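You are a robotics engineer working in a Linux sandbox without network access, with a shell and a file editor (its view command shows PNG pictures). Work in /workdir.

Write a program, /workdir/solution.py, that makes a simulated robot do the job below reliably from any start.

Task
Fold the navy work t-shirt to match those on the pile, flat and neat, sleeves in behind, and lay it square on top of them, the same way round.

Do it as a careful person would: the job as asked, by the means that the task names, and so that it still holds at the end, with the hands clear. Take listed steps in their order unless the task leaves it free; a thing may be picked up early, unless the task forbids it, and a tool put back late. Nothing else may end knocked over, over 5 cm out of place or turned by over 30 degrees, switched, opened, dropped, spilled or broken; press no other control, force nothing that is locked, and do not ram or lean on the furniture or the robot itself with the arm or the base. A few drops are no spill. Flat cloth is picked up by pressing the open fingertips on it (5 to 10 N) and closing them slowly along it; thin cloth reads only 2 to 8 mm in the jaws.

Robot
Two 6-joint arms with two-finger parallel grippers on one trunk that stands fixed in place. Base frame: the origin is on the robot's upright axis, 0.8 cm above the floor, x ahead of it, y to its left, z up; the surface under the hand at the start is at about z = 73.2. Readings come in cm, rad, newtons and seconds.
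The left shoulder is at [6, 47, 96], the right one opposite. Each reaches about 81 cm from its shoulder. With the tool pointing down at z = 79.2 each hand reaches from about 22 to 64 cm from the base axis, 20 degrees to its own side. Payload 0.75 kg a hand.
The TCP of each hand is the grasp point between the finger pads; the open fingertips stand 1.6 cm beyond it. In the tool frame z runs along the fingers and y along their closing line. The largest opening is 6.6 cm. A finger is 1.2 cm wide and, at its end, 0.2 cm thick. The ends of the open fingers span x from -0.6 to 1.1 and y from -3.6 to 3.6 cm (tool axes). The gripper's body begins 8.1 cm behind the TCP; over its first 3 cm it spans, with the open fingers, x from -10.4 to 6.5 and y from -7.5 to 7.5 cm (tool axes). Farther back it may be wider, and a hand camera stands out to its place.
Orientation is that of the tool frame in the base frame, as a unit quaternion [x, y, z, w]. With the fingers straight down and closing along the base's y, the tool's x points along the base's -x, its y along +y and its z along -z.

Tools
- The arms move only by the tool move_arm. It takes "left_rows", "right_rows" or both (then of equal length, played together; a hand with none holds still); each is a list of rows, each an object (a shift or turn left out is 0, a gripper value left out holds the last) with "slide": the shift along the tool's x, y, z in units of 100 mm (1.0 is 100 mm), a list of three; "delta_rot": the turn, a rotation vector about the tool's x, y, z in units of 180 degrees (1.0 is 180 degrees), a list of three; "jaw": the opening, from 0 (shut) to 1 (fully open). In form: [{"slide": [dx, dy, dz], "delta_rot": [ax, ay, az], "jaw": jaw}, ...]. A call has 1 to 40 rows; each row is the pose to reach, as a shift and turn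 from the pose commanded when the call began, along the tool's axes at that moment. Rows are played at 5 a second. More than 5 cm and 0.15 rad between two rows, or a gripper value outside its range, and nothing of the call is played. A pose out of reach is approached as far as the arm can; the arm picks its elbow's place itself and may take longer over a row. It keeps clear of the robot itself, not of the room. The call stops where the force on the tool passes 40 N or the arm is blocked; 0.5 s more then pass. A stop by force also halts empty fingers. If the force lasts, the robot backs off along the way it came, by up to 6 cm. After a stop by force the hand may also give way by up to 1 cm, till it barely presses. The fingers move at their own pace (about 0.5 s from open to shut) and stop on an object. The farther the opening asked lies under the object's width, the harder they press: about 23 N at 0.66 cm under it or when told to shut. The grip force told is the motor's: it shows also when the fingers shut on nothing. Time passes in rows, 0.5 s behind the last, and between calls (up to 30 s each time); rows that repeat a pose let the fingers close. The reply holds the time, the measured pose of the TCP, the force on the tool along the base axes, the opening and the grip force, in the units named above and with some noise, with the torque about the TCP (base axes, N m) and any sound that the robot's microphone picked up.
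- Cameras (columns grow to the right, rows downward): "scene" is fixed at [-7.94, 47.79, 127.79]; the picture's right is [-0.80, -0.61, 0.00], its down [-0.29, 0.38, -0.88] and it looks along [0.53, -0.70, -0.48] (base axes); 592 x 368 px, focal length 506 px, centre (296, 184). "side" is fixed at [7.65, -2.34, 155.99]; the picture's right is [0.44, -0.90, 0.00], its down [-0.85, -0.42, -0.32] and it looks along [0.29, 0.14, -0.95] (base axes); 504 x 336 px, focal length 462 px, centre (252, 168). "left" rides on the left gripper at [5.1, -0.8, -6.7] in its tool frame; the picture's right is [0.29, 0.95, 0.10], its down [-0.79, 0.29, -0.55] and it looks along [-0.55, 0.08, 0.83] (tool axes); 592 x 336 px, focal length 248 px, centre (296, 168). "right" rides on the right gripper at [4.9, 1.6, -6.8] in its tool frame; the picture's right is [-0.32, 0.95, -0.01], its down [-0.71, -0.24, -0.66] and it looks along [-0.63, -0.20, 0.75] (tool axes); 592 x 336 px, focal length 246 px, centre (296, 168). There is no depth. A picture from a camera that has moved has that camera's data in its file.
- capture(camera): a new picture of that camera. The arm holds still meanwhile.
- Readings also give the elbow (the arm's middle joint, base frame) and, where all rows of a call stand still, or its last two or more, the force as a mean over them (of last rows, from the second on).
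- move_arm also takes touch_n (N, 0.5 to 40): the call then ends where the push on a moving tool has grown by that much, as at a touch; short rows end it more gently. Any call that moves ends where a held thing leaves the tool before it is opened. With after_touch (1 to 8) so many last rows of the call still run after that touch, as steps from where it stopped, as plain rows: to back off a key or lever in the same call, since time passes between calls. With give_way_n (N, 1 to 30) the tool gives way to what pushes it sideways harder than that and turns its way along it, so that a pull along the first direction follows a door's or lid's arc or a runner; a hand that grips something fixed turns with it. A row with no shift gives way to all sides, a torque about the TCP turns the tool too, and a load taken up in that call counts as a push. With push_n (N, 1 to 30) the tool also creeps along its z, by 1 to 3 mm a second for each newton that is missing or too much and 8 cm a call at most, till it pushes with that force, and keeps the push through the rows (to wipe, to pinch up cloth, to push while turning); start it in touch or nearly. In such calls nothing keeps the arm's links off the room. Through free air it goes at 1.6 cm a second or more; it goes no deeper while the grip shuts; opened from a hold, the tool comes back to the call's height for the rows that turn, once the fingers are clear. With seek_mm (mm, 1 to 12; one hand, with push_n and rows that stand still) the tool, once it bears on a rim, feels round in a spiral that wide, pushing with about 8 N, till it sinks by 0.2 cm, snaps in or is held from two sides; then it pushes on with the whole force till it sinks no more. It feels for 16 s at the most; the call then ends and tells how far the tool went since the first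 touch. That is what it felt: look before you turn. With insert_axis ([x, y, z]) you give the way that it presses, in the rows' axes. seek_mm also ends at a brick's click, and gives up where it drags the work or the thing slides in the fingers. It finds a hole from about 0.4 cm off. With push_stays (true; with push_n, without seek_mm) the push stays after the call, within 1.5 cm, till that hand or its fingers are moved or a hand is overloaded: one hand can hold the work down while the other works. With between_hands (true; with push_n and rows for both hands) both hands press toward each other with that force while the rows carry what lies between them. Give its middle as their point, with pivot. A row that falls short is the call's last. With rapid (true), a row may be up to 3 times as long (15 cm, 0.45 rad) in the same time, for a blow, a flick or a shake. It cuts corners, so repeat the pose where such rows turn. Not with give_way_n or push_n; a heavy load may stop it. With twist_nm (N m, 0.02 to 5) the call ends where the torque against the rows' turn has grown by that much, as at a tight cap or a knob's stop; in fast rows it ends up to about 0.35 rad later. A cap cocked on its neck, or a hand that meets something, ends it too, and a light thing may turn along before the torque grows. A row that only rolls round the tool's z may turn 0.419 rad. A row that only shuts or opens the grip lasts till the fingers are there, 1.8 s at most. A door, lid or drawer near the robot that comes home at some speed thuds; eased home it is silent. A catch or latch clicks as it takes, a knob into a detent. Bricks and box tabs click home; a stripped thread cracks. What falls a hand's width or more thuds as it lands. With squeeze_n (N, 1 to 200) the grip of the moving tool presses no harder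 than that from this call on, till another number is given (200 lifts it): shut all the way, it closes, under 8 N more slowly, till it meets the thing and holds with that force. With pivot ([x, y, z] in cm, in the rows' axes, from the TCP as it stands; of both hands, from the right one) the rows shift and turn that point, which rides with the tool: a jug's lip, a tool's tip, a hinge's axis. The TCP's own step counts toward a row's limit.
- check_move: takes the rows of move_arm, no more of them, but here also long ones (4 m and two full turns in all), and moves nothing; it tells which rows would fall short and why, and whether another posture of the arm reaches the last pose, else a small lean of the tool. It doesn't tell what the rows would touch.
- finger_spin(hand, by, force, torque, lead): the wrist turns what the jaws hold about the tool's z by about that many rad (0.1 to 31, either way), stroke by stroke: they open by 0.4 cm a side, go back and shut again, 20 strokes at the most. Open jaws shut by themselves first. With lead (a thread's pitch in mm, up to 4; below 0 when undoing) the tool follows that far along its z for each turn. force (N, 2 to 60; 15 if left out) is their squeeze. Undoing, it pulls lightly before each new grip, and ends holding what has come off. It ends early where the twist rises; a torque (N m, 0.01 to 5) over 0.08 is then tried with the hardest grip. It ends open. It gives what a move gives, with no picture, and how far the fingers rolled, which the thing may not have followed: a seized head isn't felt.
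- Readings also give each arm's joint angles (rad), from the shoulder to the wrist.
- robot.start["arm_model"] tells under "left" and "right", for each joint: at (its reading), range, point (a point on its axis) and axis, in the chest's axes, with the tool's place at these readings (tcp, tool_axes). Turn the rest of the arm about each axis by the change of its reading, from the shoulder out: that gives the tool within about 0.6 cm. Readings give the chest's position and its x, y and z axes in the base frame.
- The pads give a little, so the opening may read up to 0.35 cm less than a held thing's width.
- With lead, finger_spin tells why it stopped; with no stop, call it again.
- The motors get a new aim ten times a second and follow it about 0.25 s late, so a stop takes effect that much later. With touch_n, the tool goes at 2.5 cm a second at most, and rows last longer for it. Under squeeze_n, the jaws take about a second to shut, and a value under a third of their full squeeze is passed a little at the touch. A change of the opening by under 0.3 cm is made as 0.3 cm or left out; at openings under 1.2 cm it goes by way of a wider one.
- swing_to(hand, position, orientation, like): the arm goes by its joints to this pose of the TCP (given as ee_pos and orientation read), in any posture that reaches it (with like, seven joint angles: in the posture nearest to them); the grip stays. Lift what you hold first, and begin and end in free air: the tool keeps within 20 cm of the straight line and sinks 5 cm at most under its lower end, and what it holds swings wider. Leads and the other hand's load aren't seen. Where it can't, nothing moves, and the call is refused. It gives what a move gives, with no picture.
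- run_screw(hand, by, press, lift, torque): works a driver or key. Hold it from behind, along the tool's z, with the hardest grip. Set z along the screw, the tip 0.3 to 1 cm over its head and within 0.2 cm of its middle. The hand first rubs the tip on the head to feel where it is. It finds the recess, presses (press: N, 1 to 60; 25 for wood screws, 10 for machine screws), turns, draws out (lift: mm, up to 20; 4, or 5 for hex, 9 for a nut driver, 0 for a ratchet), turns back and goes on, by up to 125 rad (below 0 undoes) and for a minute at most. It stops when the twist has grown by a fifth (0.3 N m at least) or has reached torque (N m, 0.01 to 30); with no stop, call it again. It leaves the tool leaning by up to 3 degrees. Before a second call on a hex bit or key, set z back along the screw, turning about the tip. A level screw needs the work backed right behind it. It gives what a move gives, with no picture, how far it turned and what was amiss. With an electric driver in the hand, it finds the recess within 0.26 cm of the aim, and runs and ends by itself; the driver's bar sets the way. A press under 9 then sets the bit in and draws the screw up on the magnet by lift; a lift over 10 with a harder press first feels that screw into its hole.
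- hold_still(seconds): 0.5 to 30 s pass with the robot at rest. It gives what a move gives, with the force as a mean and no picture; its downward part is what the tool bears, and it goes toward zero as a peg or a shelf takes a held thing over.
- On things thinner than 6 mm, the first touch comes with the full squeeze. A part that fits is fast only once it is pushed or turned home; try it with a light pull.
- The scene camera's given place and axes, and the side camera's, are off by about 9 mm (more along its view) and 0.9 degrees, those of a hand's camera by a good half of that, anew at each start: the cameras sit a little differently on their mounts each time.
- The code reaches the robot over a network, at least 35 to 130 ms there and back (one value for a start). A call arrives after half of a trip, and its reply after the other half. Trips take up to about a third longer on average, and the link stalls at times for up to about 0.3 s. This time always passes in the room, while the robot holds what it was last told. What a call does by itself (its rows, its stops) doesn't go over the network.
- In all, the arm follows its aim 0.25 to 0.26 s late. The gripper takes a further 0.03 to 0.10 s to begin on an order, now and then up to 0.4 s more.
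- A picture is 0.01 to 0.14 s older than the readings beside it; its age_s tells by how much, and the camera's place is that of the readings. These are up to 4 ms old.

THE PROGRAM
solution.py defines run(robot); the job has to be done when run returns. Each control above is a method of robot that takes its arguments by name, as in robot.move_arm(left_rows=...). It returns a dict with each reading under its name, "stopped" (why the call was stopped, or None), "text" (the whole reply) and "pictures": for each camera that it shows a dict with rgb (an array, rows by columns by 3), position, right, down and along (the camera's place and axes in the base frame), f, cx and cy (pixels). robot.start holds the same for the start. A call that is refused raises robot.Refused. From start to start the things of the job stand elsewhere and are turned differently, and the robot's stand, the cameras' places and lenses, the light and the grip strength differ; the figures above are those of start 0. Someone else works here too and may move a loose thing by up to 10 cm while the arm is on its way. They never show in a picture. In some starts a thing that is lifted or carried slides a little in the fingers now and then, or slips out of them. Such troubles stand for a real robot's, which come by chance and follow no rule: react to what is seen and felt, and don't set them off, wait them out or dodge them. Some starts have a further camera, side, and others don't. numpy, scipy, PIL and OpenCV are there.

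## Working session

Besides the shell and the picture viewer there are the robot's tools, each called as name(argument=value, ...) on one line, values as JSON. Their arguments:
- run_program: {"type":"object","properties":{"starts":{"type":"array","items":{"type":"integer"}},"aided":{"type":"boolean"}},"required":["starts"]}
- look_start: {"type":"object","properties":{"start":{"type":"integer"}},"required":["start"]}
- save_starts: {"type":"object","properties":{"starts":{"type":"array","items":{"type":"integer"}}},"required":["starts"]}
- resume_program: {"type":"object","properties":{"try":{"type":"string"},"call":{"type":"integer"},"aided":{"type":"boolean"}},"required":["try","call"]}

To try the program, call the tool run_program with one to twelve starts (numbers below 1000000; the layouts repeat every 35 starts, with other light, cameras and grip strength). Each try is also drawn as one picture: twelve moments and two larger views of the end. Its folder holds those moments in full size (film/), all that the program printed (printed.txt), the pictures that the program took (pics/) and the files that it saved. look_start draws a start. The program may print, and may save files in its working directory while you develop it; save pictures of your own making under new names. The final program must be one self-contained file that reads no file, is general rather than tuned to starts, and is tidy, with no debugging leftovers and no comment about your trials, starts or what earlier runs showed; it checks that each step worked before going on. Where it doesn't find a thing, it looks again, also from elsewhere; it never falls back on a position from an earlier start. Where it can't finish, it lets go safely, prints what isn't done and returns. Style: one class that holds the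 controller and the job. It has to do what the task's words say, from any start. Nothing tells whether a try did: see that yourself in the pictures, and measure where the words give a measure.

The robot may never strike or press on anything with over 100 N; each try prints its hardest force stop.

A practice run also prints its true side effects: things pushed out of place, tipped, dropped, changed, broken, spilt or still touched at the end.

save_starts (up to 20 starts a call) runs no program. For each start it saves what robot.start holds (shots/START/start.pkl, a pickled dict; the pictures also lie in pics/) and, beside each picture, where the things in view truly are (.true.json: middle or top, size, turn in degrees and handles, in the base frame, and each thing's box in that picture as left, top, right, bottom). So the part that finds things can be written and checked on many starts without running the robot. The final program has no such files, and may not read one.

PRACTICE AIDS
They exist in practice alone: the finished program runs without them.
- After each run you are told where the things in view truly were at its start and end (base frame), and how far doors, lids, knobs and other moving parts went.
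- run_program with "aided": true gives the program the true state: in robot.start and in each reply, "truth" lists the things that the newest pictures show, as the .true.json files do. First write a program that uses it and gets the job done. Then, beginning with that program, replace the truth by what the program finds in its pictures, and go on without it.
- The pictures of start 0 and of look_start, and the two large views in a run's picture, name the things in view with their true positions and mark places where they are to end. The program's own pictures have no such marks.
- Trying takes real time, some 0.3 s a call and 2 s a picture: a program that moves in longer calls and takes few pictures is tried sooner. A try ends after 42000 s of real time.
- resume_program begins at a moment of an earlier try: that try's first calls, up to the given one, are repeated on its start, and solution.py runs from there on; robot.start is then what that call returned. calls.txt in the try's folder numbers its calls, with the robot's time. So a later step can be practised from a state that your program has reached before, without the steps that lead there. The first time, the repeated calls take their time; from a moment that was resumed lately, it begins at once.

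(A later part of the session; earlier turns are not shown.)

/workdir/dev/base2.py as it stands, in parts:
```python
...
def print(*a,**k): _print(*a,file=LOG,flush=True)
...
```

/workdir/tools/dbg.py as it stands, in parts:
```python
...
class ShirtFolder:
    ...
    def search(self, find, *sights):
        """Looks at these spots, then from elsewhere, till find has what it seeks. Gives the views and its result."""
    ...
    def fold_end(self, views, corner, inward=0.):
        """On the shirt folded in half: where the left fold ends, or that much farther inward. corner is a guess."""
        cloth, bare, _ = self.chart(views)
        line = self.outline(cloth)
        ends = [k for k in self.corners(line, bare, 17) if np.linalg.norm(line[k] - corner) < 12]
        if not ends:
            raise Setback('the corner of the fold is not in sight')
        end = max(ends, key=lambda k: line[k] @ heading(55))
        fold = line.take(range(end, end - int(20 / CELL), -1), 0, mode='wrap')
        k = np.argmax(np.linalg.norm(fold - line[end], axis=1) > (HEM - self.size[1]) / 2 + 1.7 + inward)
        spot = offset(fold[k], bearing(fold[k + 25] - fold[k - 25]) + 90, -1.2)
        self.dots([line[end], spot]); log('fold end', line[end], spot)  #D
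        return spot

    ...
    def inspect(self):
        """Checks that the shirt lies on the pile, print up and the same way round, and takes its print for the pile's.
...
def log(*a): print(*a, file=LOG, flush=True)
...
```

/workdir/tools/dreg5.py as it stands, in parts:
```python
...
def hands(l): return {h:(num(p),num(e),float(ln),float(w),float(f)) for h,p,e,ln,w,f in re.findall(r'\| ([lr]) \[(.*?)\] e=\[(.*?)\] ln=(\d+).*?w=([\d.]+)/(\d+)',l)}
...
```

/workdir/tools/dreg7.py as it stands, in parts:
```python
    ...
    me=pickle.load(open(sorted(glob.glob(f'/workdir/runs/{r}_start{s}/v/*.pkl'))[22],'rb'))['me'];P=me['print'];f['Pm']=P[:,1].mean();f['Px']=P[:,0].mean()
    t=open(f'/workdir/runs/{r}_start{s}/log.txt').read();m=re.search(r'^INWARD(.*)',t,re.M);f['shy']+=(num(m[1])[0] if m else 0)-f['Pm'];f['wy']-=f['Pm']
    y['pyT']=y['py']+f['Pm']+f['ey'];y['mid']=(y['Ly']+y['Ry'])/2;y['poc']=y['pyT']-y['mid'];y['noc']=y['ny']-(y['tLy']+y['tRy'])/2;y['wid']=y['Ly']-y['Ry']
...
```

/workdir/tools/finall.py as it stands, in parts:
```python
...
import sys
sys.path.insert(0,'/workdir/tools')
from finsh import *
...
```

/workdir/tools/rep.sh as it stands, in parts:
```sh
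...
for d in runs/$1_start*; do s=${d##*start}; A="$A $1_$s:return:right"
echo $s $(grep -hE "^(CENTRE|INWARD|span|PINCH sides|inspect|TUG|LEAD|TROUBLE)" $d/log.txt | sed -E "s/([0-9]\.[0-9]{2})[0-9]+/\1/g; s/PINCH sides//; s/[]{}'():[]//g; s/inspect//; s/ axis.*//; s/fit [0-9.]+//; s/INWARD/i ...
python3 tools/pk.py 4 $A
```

View /workdir/view/a.png

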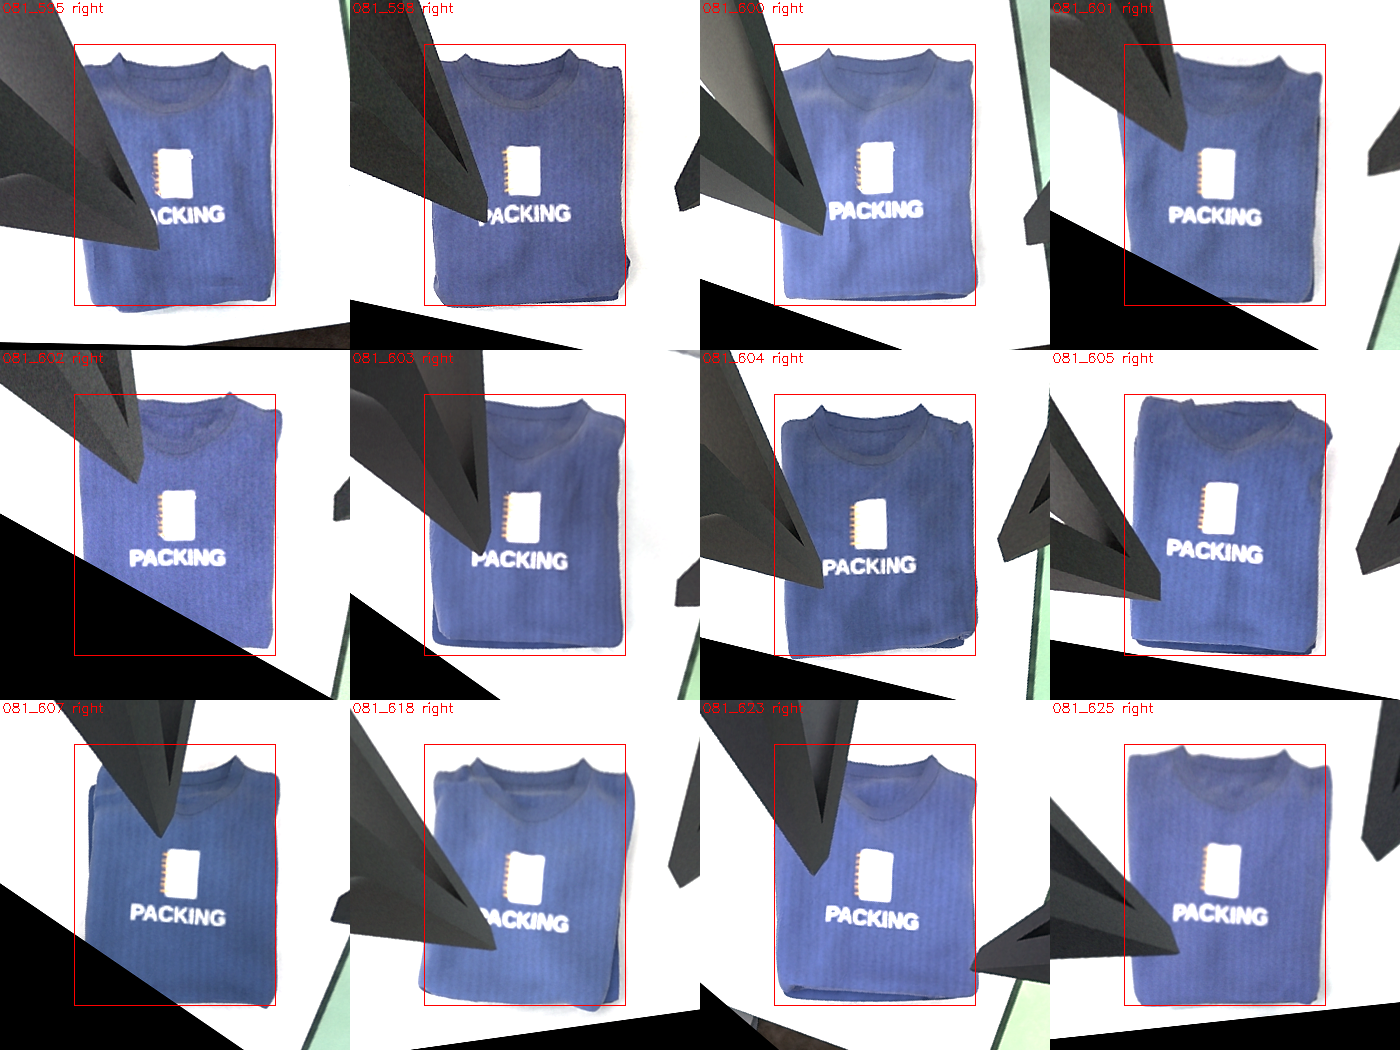

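```bash
cd /workdir; cat > tools/tugs.py <<'EOF'
import sys,re,glob,json,numpy as np
def row(l):
    g=lambda k:np.array(json.loads(re.search(' '+k+r'=(\S+)',l)[1]))
    m=re.search(r'pile (\[.*\]) (\S+) low',l);p=np.array(json.loads(m[1]));a=np.radians(float(m[2]));M=np.array([[np.cos(a),-np.sin(a)],[np.sin(a),np.cos(a)]])
    c=(g('corners')[:,:2]-p[:2])@M;c=c[np.argsort(np.arctan2(c[:,1],c[:,0])%(2*np.pi))]
    return np.r_[c.ravel(),((g('neck')[:2]-p[:2])@M)[0]]
num=lambda s:np.array([float(x) for x in re.findall(r'-?\d+\.?\d*',s)])
D=[]
for r in sys.argv[1:]:
  for f in sorted(glob.glob(f'/workdir/runs/{r}_start*/log.txt')):
    t=open(f).read();I=re.findall(r'^(inspect.*)\n(truth c.*)',t,re.M);T=re.findall(r'^TUG.*',t,re.M)
    for a,b,g in zip(I,I[1:],T):
        A,B,n=row(a[1]),row(b[1]),num(a[0]);s=num(g)[1]
        if s>0:D.append(np.r_[s,B-A])
        print(f[14:17],f[-11:-8],'%.1f|%.1f %.1f %.1f a%.0f|'%(s,*n[:3],n[4]),*['%.1f'%x for x in A[[0,1,2,3,5,8]]],'->',*['%.1f'%x for x in B[[0,1,2,3,5,8]]],'a%.0f'%num(b[0])[4])
print(np.round(np.median(D,0),1))
EOF
python3 tools/tugs.py 057 058 061 062 066 069 080 081; cat > /tmp/t.py <<'EOF'
import sys;sys.path.insert(0,'/workdir/tools')
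from dreg7 import *
for (r,s),f in zip(names,F):
    L=open(f'/workdir/runs/{r}_start{s}/log.txt').read().split('\n')
    while any(l.startswith('TIGHT') for l in L):
        i=[l.startswith('TIGHT') for l in L].index(True); del L[i-2:i+1]
    i=[k for k,l in enumerate(L) if l.startswith('PINCH sides')][-1];wa=num([l for l in L if l.startswith('fold end')][-1])[2:];ax=num([l for l in L if l.startswith('span')][-1])[2]
    a,b=hands(L[i-3])['l'],hands(L[i-2])['l'];f.update(al0=(a[0][:2]-wa)@hd(ax),al1=(b[0][:2]-wa)@hd(ax),zL=a[0][2],ez=a[1][2],wx=wa[0],wY=wa[1],ax=ax,ln=a[2],fL=b[4])
v,mu=col(F,'wL');c=[(abs(np.corrcoef(col(F,x)[0],v)[0,1]),x,np.polyfit(col(F,x)[0],v,1)[0]) for x in F[0]]
print(' '.join('%s %.2f(%.3f)'%(x,r,s) for r,x,s in sorted(c)[::-1][:12]));print(np.histogram([f['wL'] for f in F],np.arange(.15,.75,.05))[0])
EOF
python3 /tmp/t.py 049 052 057 058 061 062 066 069 079 080 081
```

```text
057 321 0.5|1.1 -18.1 17.1 a-0| 15.5 14.7 -19.3 11.3 -12.4 16.6 -> 16.7 13.0 -17.0 13.6 -11.2 16.4 a-6
057 322 0.8|0.9 -18.0 16.5 a1| 15.6 14.6 -17.4 12.2 -13.6 17.5 -> 16.1 14.4 -16.6 12.7 -13.8 17.7 a-2
057 323 -1.0|0.8 -16.3 18.3 a-5| 16.9 14.4 -15.2 12.6 -12.5 17.1 -> 14.6 16.0 -17.0 10.6 -12.8 16.2 a3
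057 324 2.1|1.9 -19.4 15.2 a5| 13.5 15.4 -19.9 12.2 -14.0 15.8 -> 13.6 15.7 -19.9 12.2 -13.9 15.8 a5
057 324 1.8|1.8 -19.3 15.6 a5| 13.6 15.7 -19.9 12.2 -13.9 15.8 -> 15.2 14.7 -16.6 15.1 -11.8 16.7 a-2
057 325 0.8|0.8 -18.4 16.9 a-0| 16.1 13.8 -17.5 12.8 -12.5 17.1 -> 16.9 13.2 -15.2 14.8 -11.2 17.2 a-8
057 326 -0.6|1.4 -18.3 19.5 a-5| 18.1 14.4 -17.1 12.8 -12.3 16.6 -> 16.2 16.1 -18.6 11.8 -12.2 16.8 a-1
057 331 0.9|1.4 -19.0 17.3 a-1| 16.4 13.2 -17.5 13.5 -13.7 16.6 -> 17.0 12.3 -15.4 15.0 -12.7 16.6 a-5
058 333 -1.6|2.6 -16.2 19.5 a-5| 18.8 12.8 -15.0 12.5 -12.1 19.6 -> 17.2 14.0 -16.0 12.0 -12.1 19.7 a6
058 339 -1.8|3.3 -15.9 19.6 a-7| 18.4 11.9 -14.2 11.9 -11.7 19.7 -> 17.1 12.6 -16.2 11.3 -11.6 17.9 a6
061 281 1.5|1.8 -19.6 16.6 a-1| 14.6 14.6 -19.2 12.9 -13.2 16.8 -> 15.4 14.1 -18.5 13.3 -12.9 17.3 a-2
061 304 1.7|1.8 -18.5 15.1 a-7| 12.7 14.9 -18.7 12.9 -13.6 10.5 -> 14.7 13.8 -16.1 15.0 -13.3 11.0 a-5
061 313 1.6|1.9 -19.5 16.2 a2| 14.1 13.9 -19.9 12.3 -13.6 16.1 -> 14.6 13.6 -18.9 13.1 -13.4 16.5 a-2
061 316 2.7|3.0 -20.6 15.3 a5| 12.9 15.7 -21.8 10.7 -13.2 15.3 -> 13.3 15.8 -21.8 10.9 -13.0 15.6 a-1
061 316 2.3|2.8 -20.4 15.9 a-1| 13.3 15.8 -21.8 10.9 -13.0 15.6 -> 14.0 15.1 -20.8 11.9 -12.4 15.9 a-2
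061 348 2.5|2.9 -19.6 14.6 a7| 13.3 14.0 -20.9 12.2 -15.2 14.7 -> 13.4 13.7 -19.8 13.4 -14.7 15.2 a-1
066 415 -1.7|3.0 -17.1 20.5 a-1| 17.7 12.8 -17.5 12.5 -12.0 18.9 -> 15.9 14.2 -18.0 12.5 -11.7 17.8 a3
066 416 1.8|3.0 -20.0 16.5 a3| 15.3 13.5 -19.9 12.5 -15.4 15.4 -> 15.3 14.0 -19.7 12.7 -15.2 15.6 a-1
066 418 1.8|1.5 -19.1 15.6 a6| 14.9 13.2 -19.0 11.6 -13.6 15.9 -> 16.0 13.2 -18.5 12.3 -12.6 15.7 a-2
069 446 1.9|2.6 -20.2 16.4 a2| 15.0 14.3 -19.8 10.6 -13.1 15.9 -> 16.4 13.9 -16.9 13.8 -10.7 16.7 a-6
080 618 -1.9|2.8 -15.9 19.7 a-2| 16.1 15.2 -16.7 13.4 -11.5 18.2 -> 15.1 15.5 -16.9 13.7 -10.7 18.1 a9
080 623 2.1|1.6 -19.3 15.1 a6| 13.0 12.5 -19.7 11.9 -15.8 14.7 -> 14.7 11.4 -18.5 12.7 -14.9 15.1 a-4
081 607 1.8|2.3 -19.2 15.7 a5| 14.5 12.8 -20.8 11.8 -14.6 15.7 -> 16.9 11.5 -17.3 14.5 -11.9 16.0 a-6
081 618 2.4|2.0 -20.0 15.1 a2| 13.2 13.8 -19.3 12.7 -12.3 15.1 -> 15.5 13.4 -15.7 15.7 -9.4 15.6 a-6
081 623 1.7|1.0 -17.9 14.5 a1| 14.1 13.8 -18.0 11.9 -15.1 16.2 -> 16.1 13.3 -15.5 14.2 -14.4 16.3 a-5
[ 1.8  0.8 -0.5  1.3  1.2 -0.   0.7  0.1  0.   0.3]
wL 1.00(1.000) wLh 0.94(1.111) Tn 0.40(-0.029) lead 0.37(0.046) L 0.35(-0.024) nku 0.29(-0.020) hRu 0.29(-0.008) wx 0.27(-0.023) fL 0.23(-0.004) far 0.23(-0.037) hRz 0.23(-0.011) pw 0.22(-0.022)
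[ 0  4  3 29 50 13  9  8  1  1  0]
```

```bash
cd /workdir && cat src/var.json && cat tools/build.sh && wc -l src/*
```

```text
{"all": {"more": [[0], [-5.5, 5.5]]}}
#!/bin/bash
# build.sh [final]
cd /workdir
if [ "$1" = final ]; then cat src/[1-8]_*.py | grep -v '#D$' > solution.py; else cat src/[1-9]_*.py > solution.py; fi
cat src/[1-9]_*.py > /workdir/tools/dbg.py
python3 -m py_compile solution.py
  159 src/1_head.py
  206 src/2_motion.py
  169 src/3_vision.py
  189 src/4_find.py
  398 src/5_job.py
   70 src/9_debug.py
    1 src/var.json
 1192 total
```

```bash
cd /workdir && cat src/5_job.py
```

```text
    # ---------------------------------------------------------------- the job

    def tour(self, lower):
        """Pictures of the table from many sides: those of the hands' cameras, and those of the fixed ones."""
        views = []
        for hand in HANDS:
            self.swing(hand, (30, 45 * SIDE[hand], 113.4 - lower), attitude(0.), 0.)
            views.append(self.shoot(hand))
        fixed = [self.shoot(camera) for camera in ('scene', 'side') if camera in self.robot.start['pictures']]
        for hand in HANDS:
            for x, y, z, yaw, lean in OUTLOOKS:
                yaw *= SIDE[hand]
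                self.swing(hand, (x, y * SIDE[hand], z - lower), attitude(yaw, lean, yaw + 180), yaw)
                views.append(self.shoot(hand))
        return views, fixed

    def survey(self):
        """Looks over the table, calibrates on that, measures table and pile, and tells how the shirt lies."""
        self.mark('survey')  #D
        for lower in (0, 2):
            views, fixed = self.tour(lower)
            if self.calibrate(views + fixed):
                break
        else:
            raise Setback('the pictures do not fit together')
        self.edge = self.find_edge(views)
        if abs(self.edge.deriv()(0)) > 0.4:
            raise Setback('the table stands so far askew that the hands cannot lay the shirt out on it')
        near = views[1:2] + views[-len(OUTLOOKS):]
        try:
            self.measure_pile(near)
        except Setback:
            near, _ = self.search(self.measure_pile, {'right': (42, -42)}, {'right': (56, -42)})
        self.home = self.pile
        cloth, bare, _ = self.chart(views)
        free = places(cv2.erode(np.uint8(bare), disk(3.5)))
        spot = free[np.linalg.norm(free - (36, -22), axis=1).argmin()]
        top = self.feel(offset(self.pile[0], self.pile[1], -8), 4)
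        self.table = self.feel(spot, 0)
        self.height = top - self.table
        self.learn_print(near, self.height)
        self.centre_on_print()
        log('table', self.table, 'height', self.height, 'edge', self.edge.c); self.truth()  #D
        heap = places(self.beside_pile(cloth)).mean(0)
        return {h: heap + (-8, 14 * SIDE[h]) for h in HANDS}, False

    def find_pile(self, middle, angle):
        """Looks where the pile is, starting from where it should be."""
        views = []
        for ahead, left, enough in ((-7, -2, 0.8), (3, -2, 0.6), (-2, -14, 0.35)):
            views += self.look({'right': offset(middle, angle, ahead, left)}, 44)
            *pose, fit = self.match_pile(views, middle, angle)
            log('pile', pose[0], '%.1f fit %.2f' % (pose[1], fit)); self.truth(0)  #D
            if fit > enough:
                self.pile = tuple(pose)
                return
        raise Setback('the pile is not in sight')

    def stroke(self, start, end):
        """The way (x, y, yaw) of finger tips that push the pile along an arc between two poses, and its cost."""
        shift, turn = end[0] - start[0], end[1] - start[1]
        way = wrap(bearing(shift) - start[1] - turn / 2 - 45) + 45
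        lever = FRICTION_RADIUS ** 2 * np.radians(turn) * np.sinc(turn / 360) / (np.linalg.norm(shift) + 0.01)
        face = 90 * round(way / 90)
        back, half = self.size[::-1 if face % 180 else 1] / 2 + (2 * (face == 180), 0)
        ahead, left = heading(way - face)
        aside = -(lever + back * left) / ahead
        grip = offset((0, 0), face, -back, np.clip(aside, 4.5 - half, half - 4.5))
        poses = [arc(start, end, t) for t in np.linspace(0, 1, 7)]
        path = np.array([(*offset(*pose, *grip), pose[1] + face) for pose in poses])
        out = path[:, :2] - SHOULDER['right'][:2]
        faults = [abs(aside) - half + 3.5, (abs(way - face) - 28) / 3, np.linalg.norm(out, axis=1).max() - 60,
                  27 - path[:, 0].min(), path[:, 1].max() + 7, (abs(bearing(out.T) - path[:, 2]).max() - 160) / 3]
        length = np.linalg.norm(np.diff(path[:, :2], axis=0), axis=1).sum()
        return path, 10 + length + length ** 2 / 30 + abs(way - face) / 5 + 30 * np.maximum(faults, 0).sum()

    def next_stroke(self, goal, slack):
        """Plans one or two strokes that push the pile near a pose: the first one's end and way, and their cost."""
        shift, turn = goal[0] - self.pile[0], goal[1] - self.pile[1]
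        plans = []
        for miss in slack * np.array(list(itertools.product(np.linspace(-1, 1, 5), repeat=3))):
            end = goal[0] + miss[:2], goal[1] + 3 * miss[2]
            path, cost = self.stroke(self.pile, end)
            plans.append((end, path, cost + 12 * np.sum((miss / slack) ** 2)))
        for *aside, share in itertools.product(range(-12, 13, 2), range(-12, 13, 2), (0.2, 0.35, 0.5, 0.65, 0.8)):
            via = goal[0] - shift / 2 + aside, goal[1] - share * turn
            if abs(aside[1]) < abs(shift[1]) / 2 + 3 and via[0][0] > self.edge(via[0][1]) + 17:
                path, cost = self.stroke(self.pile, via)
                plans.append((via, path, cost + self.stroke(via, goal)[1]))
        return min(plans, key=lambda plan: plan[2])

    def push_pile(self, end, path):
        """Pushes the pile by its side with the open fingers, and looks where it has got to."""
        log('stroke', self.pile, end, path[[0, -1]].ravel())  #D
        first, last = (offset(p, p[2], -self.top) for p in path[[0, -1]])
        if np.linalg.norm(first - SHOULDER['right'][:2]) > 70:
            raise Setback('the side of the pile is out of reach')
        self.go({'right': [(*first, 18, path[0, 2]), (*first, 1.7)]}, jaw=1)
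        self.go({'right': [(*offset(p, p[2], 0.5), 1.7, p[2]) for p in path]}, step=2.5)
        self.go({'right': [(*last, 3), (*last, 18)]})
        self.find_pile(*end)

    def draw_pile(self, place):
        """Draws the pile straight to a place, with the finger tips on its top, and looks where it has got to."""
        log('draw', self.pile, place)  #D
        lead = unit(place - self.pile[0])
        self.press({'right': (self.pile[0] + 9 * lead, 0.)}, self.height, jaw=0.6, level=False)
        self.go({'right': [(*place + 10 * lead, self.aim['right'][0][2] - self.table)]}, step=2.5)
        self.go({'right': [(*place + 10 * lead, 14)]})
        self.find_pile(place, self.pile[1])

    def make_room(self):
        """Draws the pile aside if it stands where the shirt is to be laid out, or too far off to be pushed."""
        self.mark('room')  #D
        (x, y), angle = self.pile
        leftmost = y + abs(heading(angle))[::-1] @ self.size / 2
        if x > 53 or leftmost > -23.5:
            self.draw_pile(np.array([max(min(x, 47), self.edge(y) + 18), y - max(leftmost + 27, 0)]))

    def docked(self):
        """Whether the pile stands where both hands reach it."""
        shift = offset(*self.pile, -self.size[0] / 2) - offset(*DOCK, -self.size[0] / 2)
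        return np.hypot(np.linalg.norm(shift) / 4.5, (self.pile[1] - DOCK[1]) / 17) < 1

    def fetch_pile(self, pin):
        """Slides the pile to where both hands reach it, while the left hand keeps the shirt in its place.

        If someone else has moved the pile meanwhile, that place is the one to bring it back to.
        """
        self.mark('fetch')  #D
        untouched = self.pile is self.home
        self.find_pile(*self.pile)
        if untouched and not self.at_home():
            self.home = self.pile
        if self.docked():
            return
        self.press({'left': (pin, 20.)}, level=False)
        for _ in range(8):
            end, path, cost = self.next_stroke((DOCK[0] - (1.5, 0), DOCK[1] - 3), 2.5)
            log('cost %.0f' % cost)  #D
            if cost < 60 + 2.5 * np.linalg.norm(DOCK[0] - self.pile[0]):
                self.push_pile(end, path)
            else:
                self.draw_pile(DOCK[0] - (3, (self.pile[1] - DOCK[1]) / 3.5))
            if self.docked():
                self.go({'left': [(*pin, 12)]})
                return
        raise Setback('the pile does not slide to where both hands reach it')

    def at_home(self):
        return np.linalg.norm(self.home[0] - self.pile[0]) < 2.5 and abs(self.home[1] - self.pile[1]) < 10

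    def return_pile(self):
        """Pushes the pile back to where it stood."""
        self.mark('return')  #D
        for _ in range(8):
            if self.home is None or self.at_home():
                return
            self.push_pile(*self.next_stroke(self.home, 1.2)[:2])
        raise Setback('it does not slide there')

    def over(self, place, height):
        """The point at that height over a place, or higher where the pile is in the way."""
        gap = max(abs(local(place, *self.pile)) - self.size / 2)
        return *place, max(height, (self.height + 2.5) * (gap < 5))

    def find_hem(self, guess, strung_out):
        """The corners of the hem, and the views that show them. A corner too near the robot is first drawn out."""
        def look():
            sights = [{h: guess[h] + (0, left) for h in HANDS} for left in (-6, 6)]
            return self.search(lambda seen: self.hem_corners(seen, guess, strung_out), *sights)

        views, corners = look()
        for h in HANDS:
            if corners[h][0] < 19.4:
                log('corners', corners); self.truth()  #D
                spot, way = np.array([20.7, corners[h][1] - 1.2 * SIDE[h]]), np.array([3.8, 6. * SIDE[h]])
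                self.press({h: (spot, 0.)}, views=views)
                self.go({h: [(*spot + way, self.aim[h][0][2] - self.table), (*spot + way, 10)]}, step=2)
                drawn = corners[h] + way
                views, corners = look()
                if np.linalg.norm(corners[h] - drawn) > 4.5:
                    corners[h] = drawn
        log('corners', corners); self.truth()  #D
        return views, corners

    def spread(self, lie):
        """Lifts the shirt by the corners of its hem, and lays its lower half flat and face up, the hem farthest."""
        self.mark('spread')  #D
        views, corners = self.find_hem(*lie)
        yaw = bearing(corners['left'] - corners['right']) - 90
        self.pinch({h: (offset(corners[h], yaw, max(0.6, 20.3 - corners[h][0]), -0.35 * SIDE[h]), yaw) for h in HANDS},
                   views, 0.6, lambda width, force: width > 0.12 and force > 12)
        drop, axis = np.array([max(25., self.edge(8) + 2), 8.]), -5.
        length = min(47, 73.5 - drop[0])

        def both(points, twist):
            return {h: [(*self.over(offset(drop, axis, ahead, (HEM / 2 - (1 if z < 10 else 1.8)) * SIDE[h]), z),
                         axis + twist * SIDE[h] * np.clip((70 - z) / 25, 0, 1)) for ahead, z in points] for h in HANDS}

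        self.carry(both([(9, 35), (2, 70), (0, 72)], 0), hold=2)
        if var('drop', ''): self.glide({VAR['drop']: [self.aim[VAR.pop('drop')]] * 2}, jaw=0.5); raise Slipped('test')  #D
        self.carry(both([(0, 59), (0, length - 2), (length - 4, 4), (length, 2)], 80), step=3.5)
        self.let_go({h: np.array([0.5, 0.5 * SIDE[h]]) for h in HANDS})
        return {h: offset(drop, axis, length, HEM / 2 * SIDE[h]) for h in HANDS}

    def fold_in_half(self, corners):
        """Lifts the shirt at the middle of each side, and lays it down with its lower half beneath."""
        self.mark('half')  #D
        sights = [{h: corners[h] - (back, inward * SIDE[h]) for h in HANDS} for back, inward in ((14, 2), (36, 6))]
        views, ends = self.search(lambda seen: self.waist(seen, corners), *sights)
        self.spy(); self.truth()  #D
        self.pinch({h: (ends[h], -90. * SIDE[h]) for h in HANDS}, views, 0.7, lambda width, force: width > 0.26)
        self.spy('left'); self.truth()  #D
        half, taut = np.linalg.norm(ends['left'] - ends['right']) / 2, 1.6
        neck, axis = np.array([32., -5.]), 14.

        def both(points):
            return {h: [(*self.over(offset(neck, axis, ahead, (half + more) * SIDE[h]), z), axis - 90 * SIDE[h])
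                        for ahead, more, z in points] for h in HANDS}

        self.carry(both([(6, 0, 18), (-3, taut, 40.5), (-5, taut, 42.5)]), hold=2)
        self.spy('scene')  #D
        down_and_away = [(-4.7, taut, 36.8), (4.3, taut, 28.3), (29, taut, 3.2), (33, taut, 2), (35, 0.4, 1.7)]
        self.carry(both(down_and_away), step=3.5)
        self.let_go({h: np.array([0.5, 0.5 * SIDE[h]]) for h in HANDS})
        return neck, axis

    def fold_sides(self, pose):
        """Takes the half-folded shirt by its left fold line, at chest and waist, and folds it onto the pile."""
        self.mark('sides')  #D
        neck, axis = pose
        corner = offset(neck, axis, 35.5, HEM / 2)
        sights = {'left': corner - (8, 6), 'right': offset(neck, axis, 14, 1)}
        views, (shoulder, length, inward) = self.search(lambda seen: self.fold_line(seen, neck, axis, corner), sights)
        self.spy(); self.truth()  #D
        chest = shoulder + np.clip(1.2 * (length - 25.6), 0, 6) * unit(self.fold_end(views, corner, inward) - shoulder)
        self.fetch_pile(shoulder + (1.5, -2))
        self.mark('sides')  #D
        views, waist = self.search(lambda seen: self.fold_end(seen, corner, inward), sights)
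        self.spy(); self.truth()  #D
        axis = bearing(waist - shoulder)
        log('span', length, np.linalg.norm(waist - shoulder), 'axis', axis)  #D
        self.go({'left': [(*waist - (4, 0), 16, axis - 90)]})
        chest = self.pinch({'right': (chest, self.easy_yaw('right', chest, axis))},
                           views, 1., lambda width, force: width + force / 130 > 0.65, 1.5 * heading(axis))['right']
        self.pinch({'left': (waist, self.easy_yaw('left', waist, axis - 90))},
                   None, 0.72, lambda width, force: width > 0.12)
        spare = np.linalg.norm(chest - shoulder)
        self.lay_on_pile((chest + waist) / 2, axis, length - spare, spare)

    def lay_on_pile(self, start, axis, span, spare):
        """Hangs the shirt over the pile, and lays it down out and back, so that both its sides end up beneath.

        The hands hold it span apart along axis, round start, and spare short of the shoulder.
        On their way they lead a little toward the collar, since the hanging cloth trails toward the hem,
        the more so the more of it the left hand has gathered.
        """
        width, hang = self.size[1], (HEM + self.size[1]) / 2
        (farther, leftward), turn = self.pile[0] - DOCK[0], self.pile[1] - DOCK[1]
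        end, out = offset(*self.pile, 0.18 * farther - spare / 2 - 1, 4 - width / 2), self.pile[1] + 92
        lead = min(0.12 * turn + 0.3 * leftward + np.clip(4.5 * self.grip('left')[0] - 2, -1.1, 0.5), 2)
        log('LEAD', lead)  #D

        def aside(hand, z, taut=2.4):
            return SIDE[hand] * (span + taut + z / 32) / 2

        def both(points):
            return {h: [np.r_[offset(end, out, ahead, aside(h, z, *taut) - drift), z + self.height]
                        for ahead, drift, z, *taut in points] for h in HANDS}

        shift = offset(end, self.pile[1], lead) - start
        up_and_over = [(start + moved * shift, axis + turned * (out + 90 - axis), z)
                       for moved, turned, z in ((0, 0.15, 20), (0, 0.4, 56 + self.height), (1, 1, 55 + self.height))]
        self.carry({h: [(*offset(middle, angle, aside(h, z)), z, angle - 90 * (h == 'left'))
                        for middle, angle, z in up_and_over] for h in HANDS}, hold=8)
        self.spy('side', 'scene'); self.truth()  #D
        way_out = [(-0.7, lead, hang + 15), (10.8, lead + 1.2, hang + 1), (20.3, lead + 1.8, hang - 3.5),
                   (width + 0.7, lead + 2.7, width - 6.5)]
        way_back = [(width - 9.5, lead + 2.7, width - 2), (width - 14, lead + 2.7, width - 7.5), (4, 0, 5.5)]
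        self.carry(both(way_out + way_back), step=3.2)
        behind = {h: np.r_[self.lag(h)[:2] @ heading(out) * heading(out), 0.6 * self.lag(h)[2]] for h in HANDS}
        self.carry({h: way + behind[h] for h, way in both([(0, 0, 3.3, 3), (0, 0, 3.1, 0)]).items()}, step=2.5)
        self.spy('side', 'scene', 'left', 'right')  #D
        self.let_go({'left': offset((0, 0), out, -0.4, 0.7), 'right': offset((0, 0), out, -1.5, -0.7)})
        self.go({'left': [(30, 30, 30, 0)], 'right': [(*self.aim['right'][0][:2], 26, 30)]})

    def pat(self):
        """Pats the folds along both sides flat."""
        self.mark('pat')  #D
        way = [(*offset(*self.pile, ahead * side, (self.size[1] / 2 - 3.5) * side), self.height + z, self.pile[1] + 90)
               for side in (-1, 1) for ahead in np.array([-11, 0, 11]) - 2 * side for z in (10, 1.2, 1.1, 10)]
        self.go({'right': way}, jaw=1)

    def inspect(self):
        """Checks that the shirt lies on the pile, print up and the same way round, and takes its print for the pile's.

        Tells where along the pile its left side begins and ends, and how far it stands out at the most.
        """
        def measure(views):
            cloth, bare, marks = self.chart(views, self.height + 1.5)
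            line = self.free_rim(cloth, bare, self.pile)
            ahead, left = line.T
            ends = ahead[(abs(left - 8.5) < 3) & (ahead < -8)], ahead[(abs(left - 10) < 1.5) & (ahead > 8)]
            middle, angle, fit = self.match([(marks, self.print)], *self.pile, 0.7)
            if min(map(len, ends)) < 3 or fit < 0.3 or np.linalg.norm(middle - self.pile[0]) > 5.5:
                raise Setback('it does not lie on the pile as the others do')
            log('inspect beyond %.1f ends %.1f %.1f fit %.2f angle %.1f' % ((abs(line) - self.size / 2).max(), *map(np.median, ends), fit, angle - self.pile[1]), local(middle, *self.pile)); self.spy('side', 'scene'); self.truth()  #D
            self.learn_print(views, self.height + 1.5)
            return [np.median(end) for end in ends], (abs(line) - self.size / 2).max()

        self.mark('check')  #D
        return self.search(measure, *({'right': offset(*self.pile, ahead)} for ahead in (-7, 7)))[1]

    def tug(self, ahead, shift):
        """Pinches the shirt's left side that far along the pile, and draws it along by shift."""
        self.mark('tug')  #D
        spot = offset(*self.pile, ahead, self.size[1] / 2 - 1.2)
        way = np.sign(shift) * heading(self.pile[1])
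        goal = spot + (abs(shift) + 0.5) * way
        log('TUG %.1f %.1f' % (ahead, shift))  #D
        self.go({'right': [(*spot, self.height + 10, self.pile[1] + 90), (*spot, self.height + 0.7)]}, jaw=0.7)
        self.glide({'right': [self.aim['right']] * 2}, jaw=0, squeeze_n=18)
        self.go({'right': [(*spot, self.height + 4), (*goal, self.height + 4), (*goal, self.height + 3)]}, step=2.5)
        self.let_go({'right': 0.5 * way})

    def square_up(self):
        """Pats the shirt flat, and sets it right while it lies askew on the pile."""
        for last in (False, False, False, True):
            self.pat()
            (bottom, top), beyond = self.inspect()
            miss = (bottom + top) / 2
            if abs(miss) < 1.5 or last:
                break
            self.tug(top - 4.4 if miss < 0 else bottom + 3.8, -miss)
        for k, ys in enumerate(var('more', [])):  #D
            self.go({'right': [(*offset(*self.pile, ahead, y), self.height + z, self.pile[1] + 90) for y in ys for ahead in (-11, -1, 9) for z in (10, 1.2, 1.1, 10)]}, jaw=1)  #D
            self.look({'right': self.pile[0]}); log('MORE', k); self.truth()  #D
        if beyond > 3:
            raise Setback('it stands out beyond the pile')

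    def stand_back(self, hands=HANDS):
        """Opens hands and lifts them clear."""
        ways = {}
        for h in hands:
            tip, rest = self.aim[h][0], np.array([32, 40 * SIDE[h]])
            ways[h] = [(*tip[:2] + 3 * unit(rest - tip[:2]), max(tip[2] - self.table, 15)), (*rest, 30, 0)]
        self.go(ways, jaw=1)

    def lay_down(self):
        """Frees the hands. If the shirt hangs from one, strings it out on the table, and tells how it should lie."""
        self.mark('lay')  #D
        hand = next((h for h in HANDS if self.holds(h) and self.tip(h)[2] > self.table + 15), None)
        self.stand_back([h for h in HANDS if h != hand])
        if hand is None:
            return None
        side = SIDE[hand]
        far, y = np.array([56 + 3 * side, 4 - 6 * side]), 10.5 + 31.5 * side
        near = np.array([max(27., self.edge(y) + 5), y])
        yaw, length = bearing(far - near), min(np.linalg.norm(far - near), 50)
        way = [(50, 2 + 6 * side, 67, yaw), (*far + (-3, 3 * side), 61), (*far, length), self.over(near, 2)]
        self.go({hand: way}, step=3.5)
        self.let_go({hand: -heading(yaw)})
        return {h: offset(near, yaw - 5 * side, (HEM - 1.5) * (h != hand)) for h in HANDS}, True

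    def fold(self):
        """The steps in their order. Each hands on what it knows of the shirt, and starts anew if the shirt is moved."""
        known = self.survey()
        self.make_room()
        for step in (self.spread, self.fold_in_half, self.fold_sides):
            for last in (False, False, False, True):
                try:
                    known = step(known)
                    break
                except Moved:
                    if last:
                        raise
                except Slipped:
                    if last or step != self.spread:
                        raise
                    known = self.lay_down() or known
        self.square_up()

    def run(self):
        for part, failure in ((self.fold, 'The shirt is not neatly folded on the pile'),
                              (self.lay_down, 'The shirt could not be laid down gently'),
                              (self.return_pile, 'The pile is not back in its place'),
                              (self.stand_back, 'The hands are not clear')):
            try:
                part()
            except Exception as trouble:
                print(f'{failure}: {trouble}.')
                log('TROUBLE', trouble, traceback.format_exc()); self.spy('side', 'left', 'right')  #D
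        self.spy('side', 'scene'); self.truth()  #D


def run(robot):
    ShirtFolder(robot).run()
```

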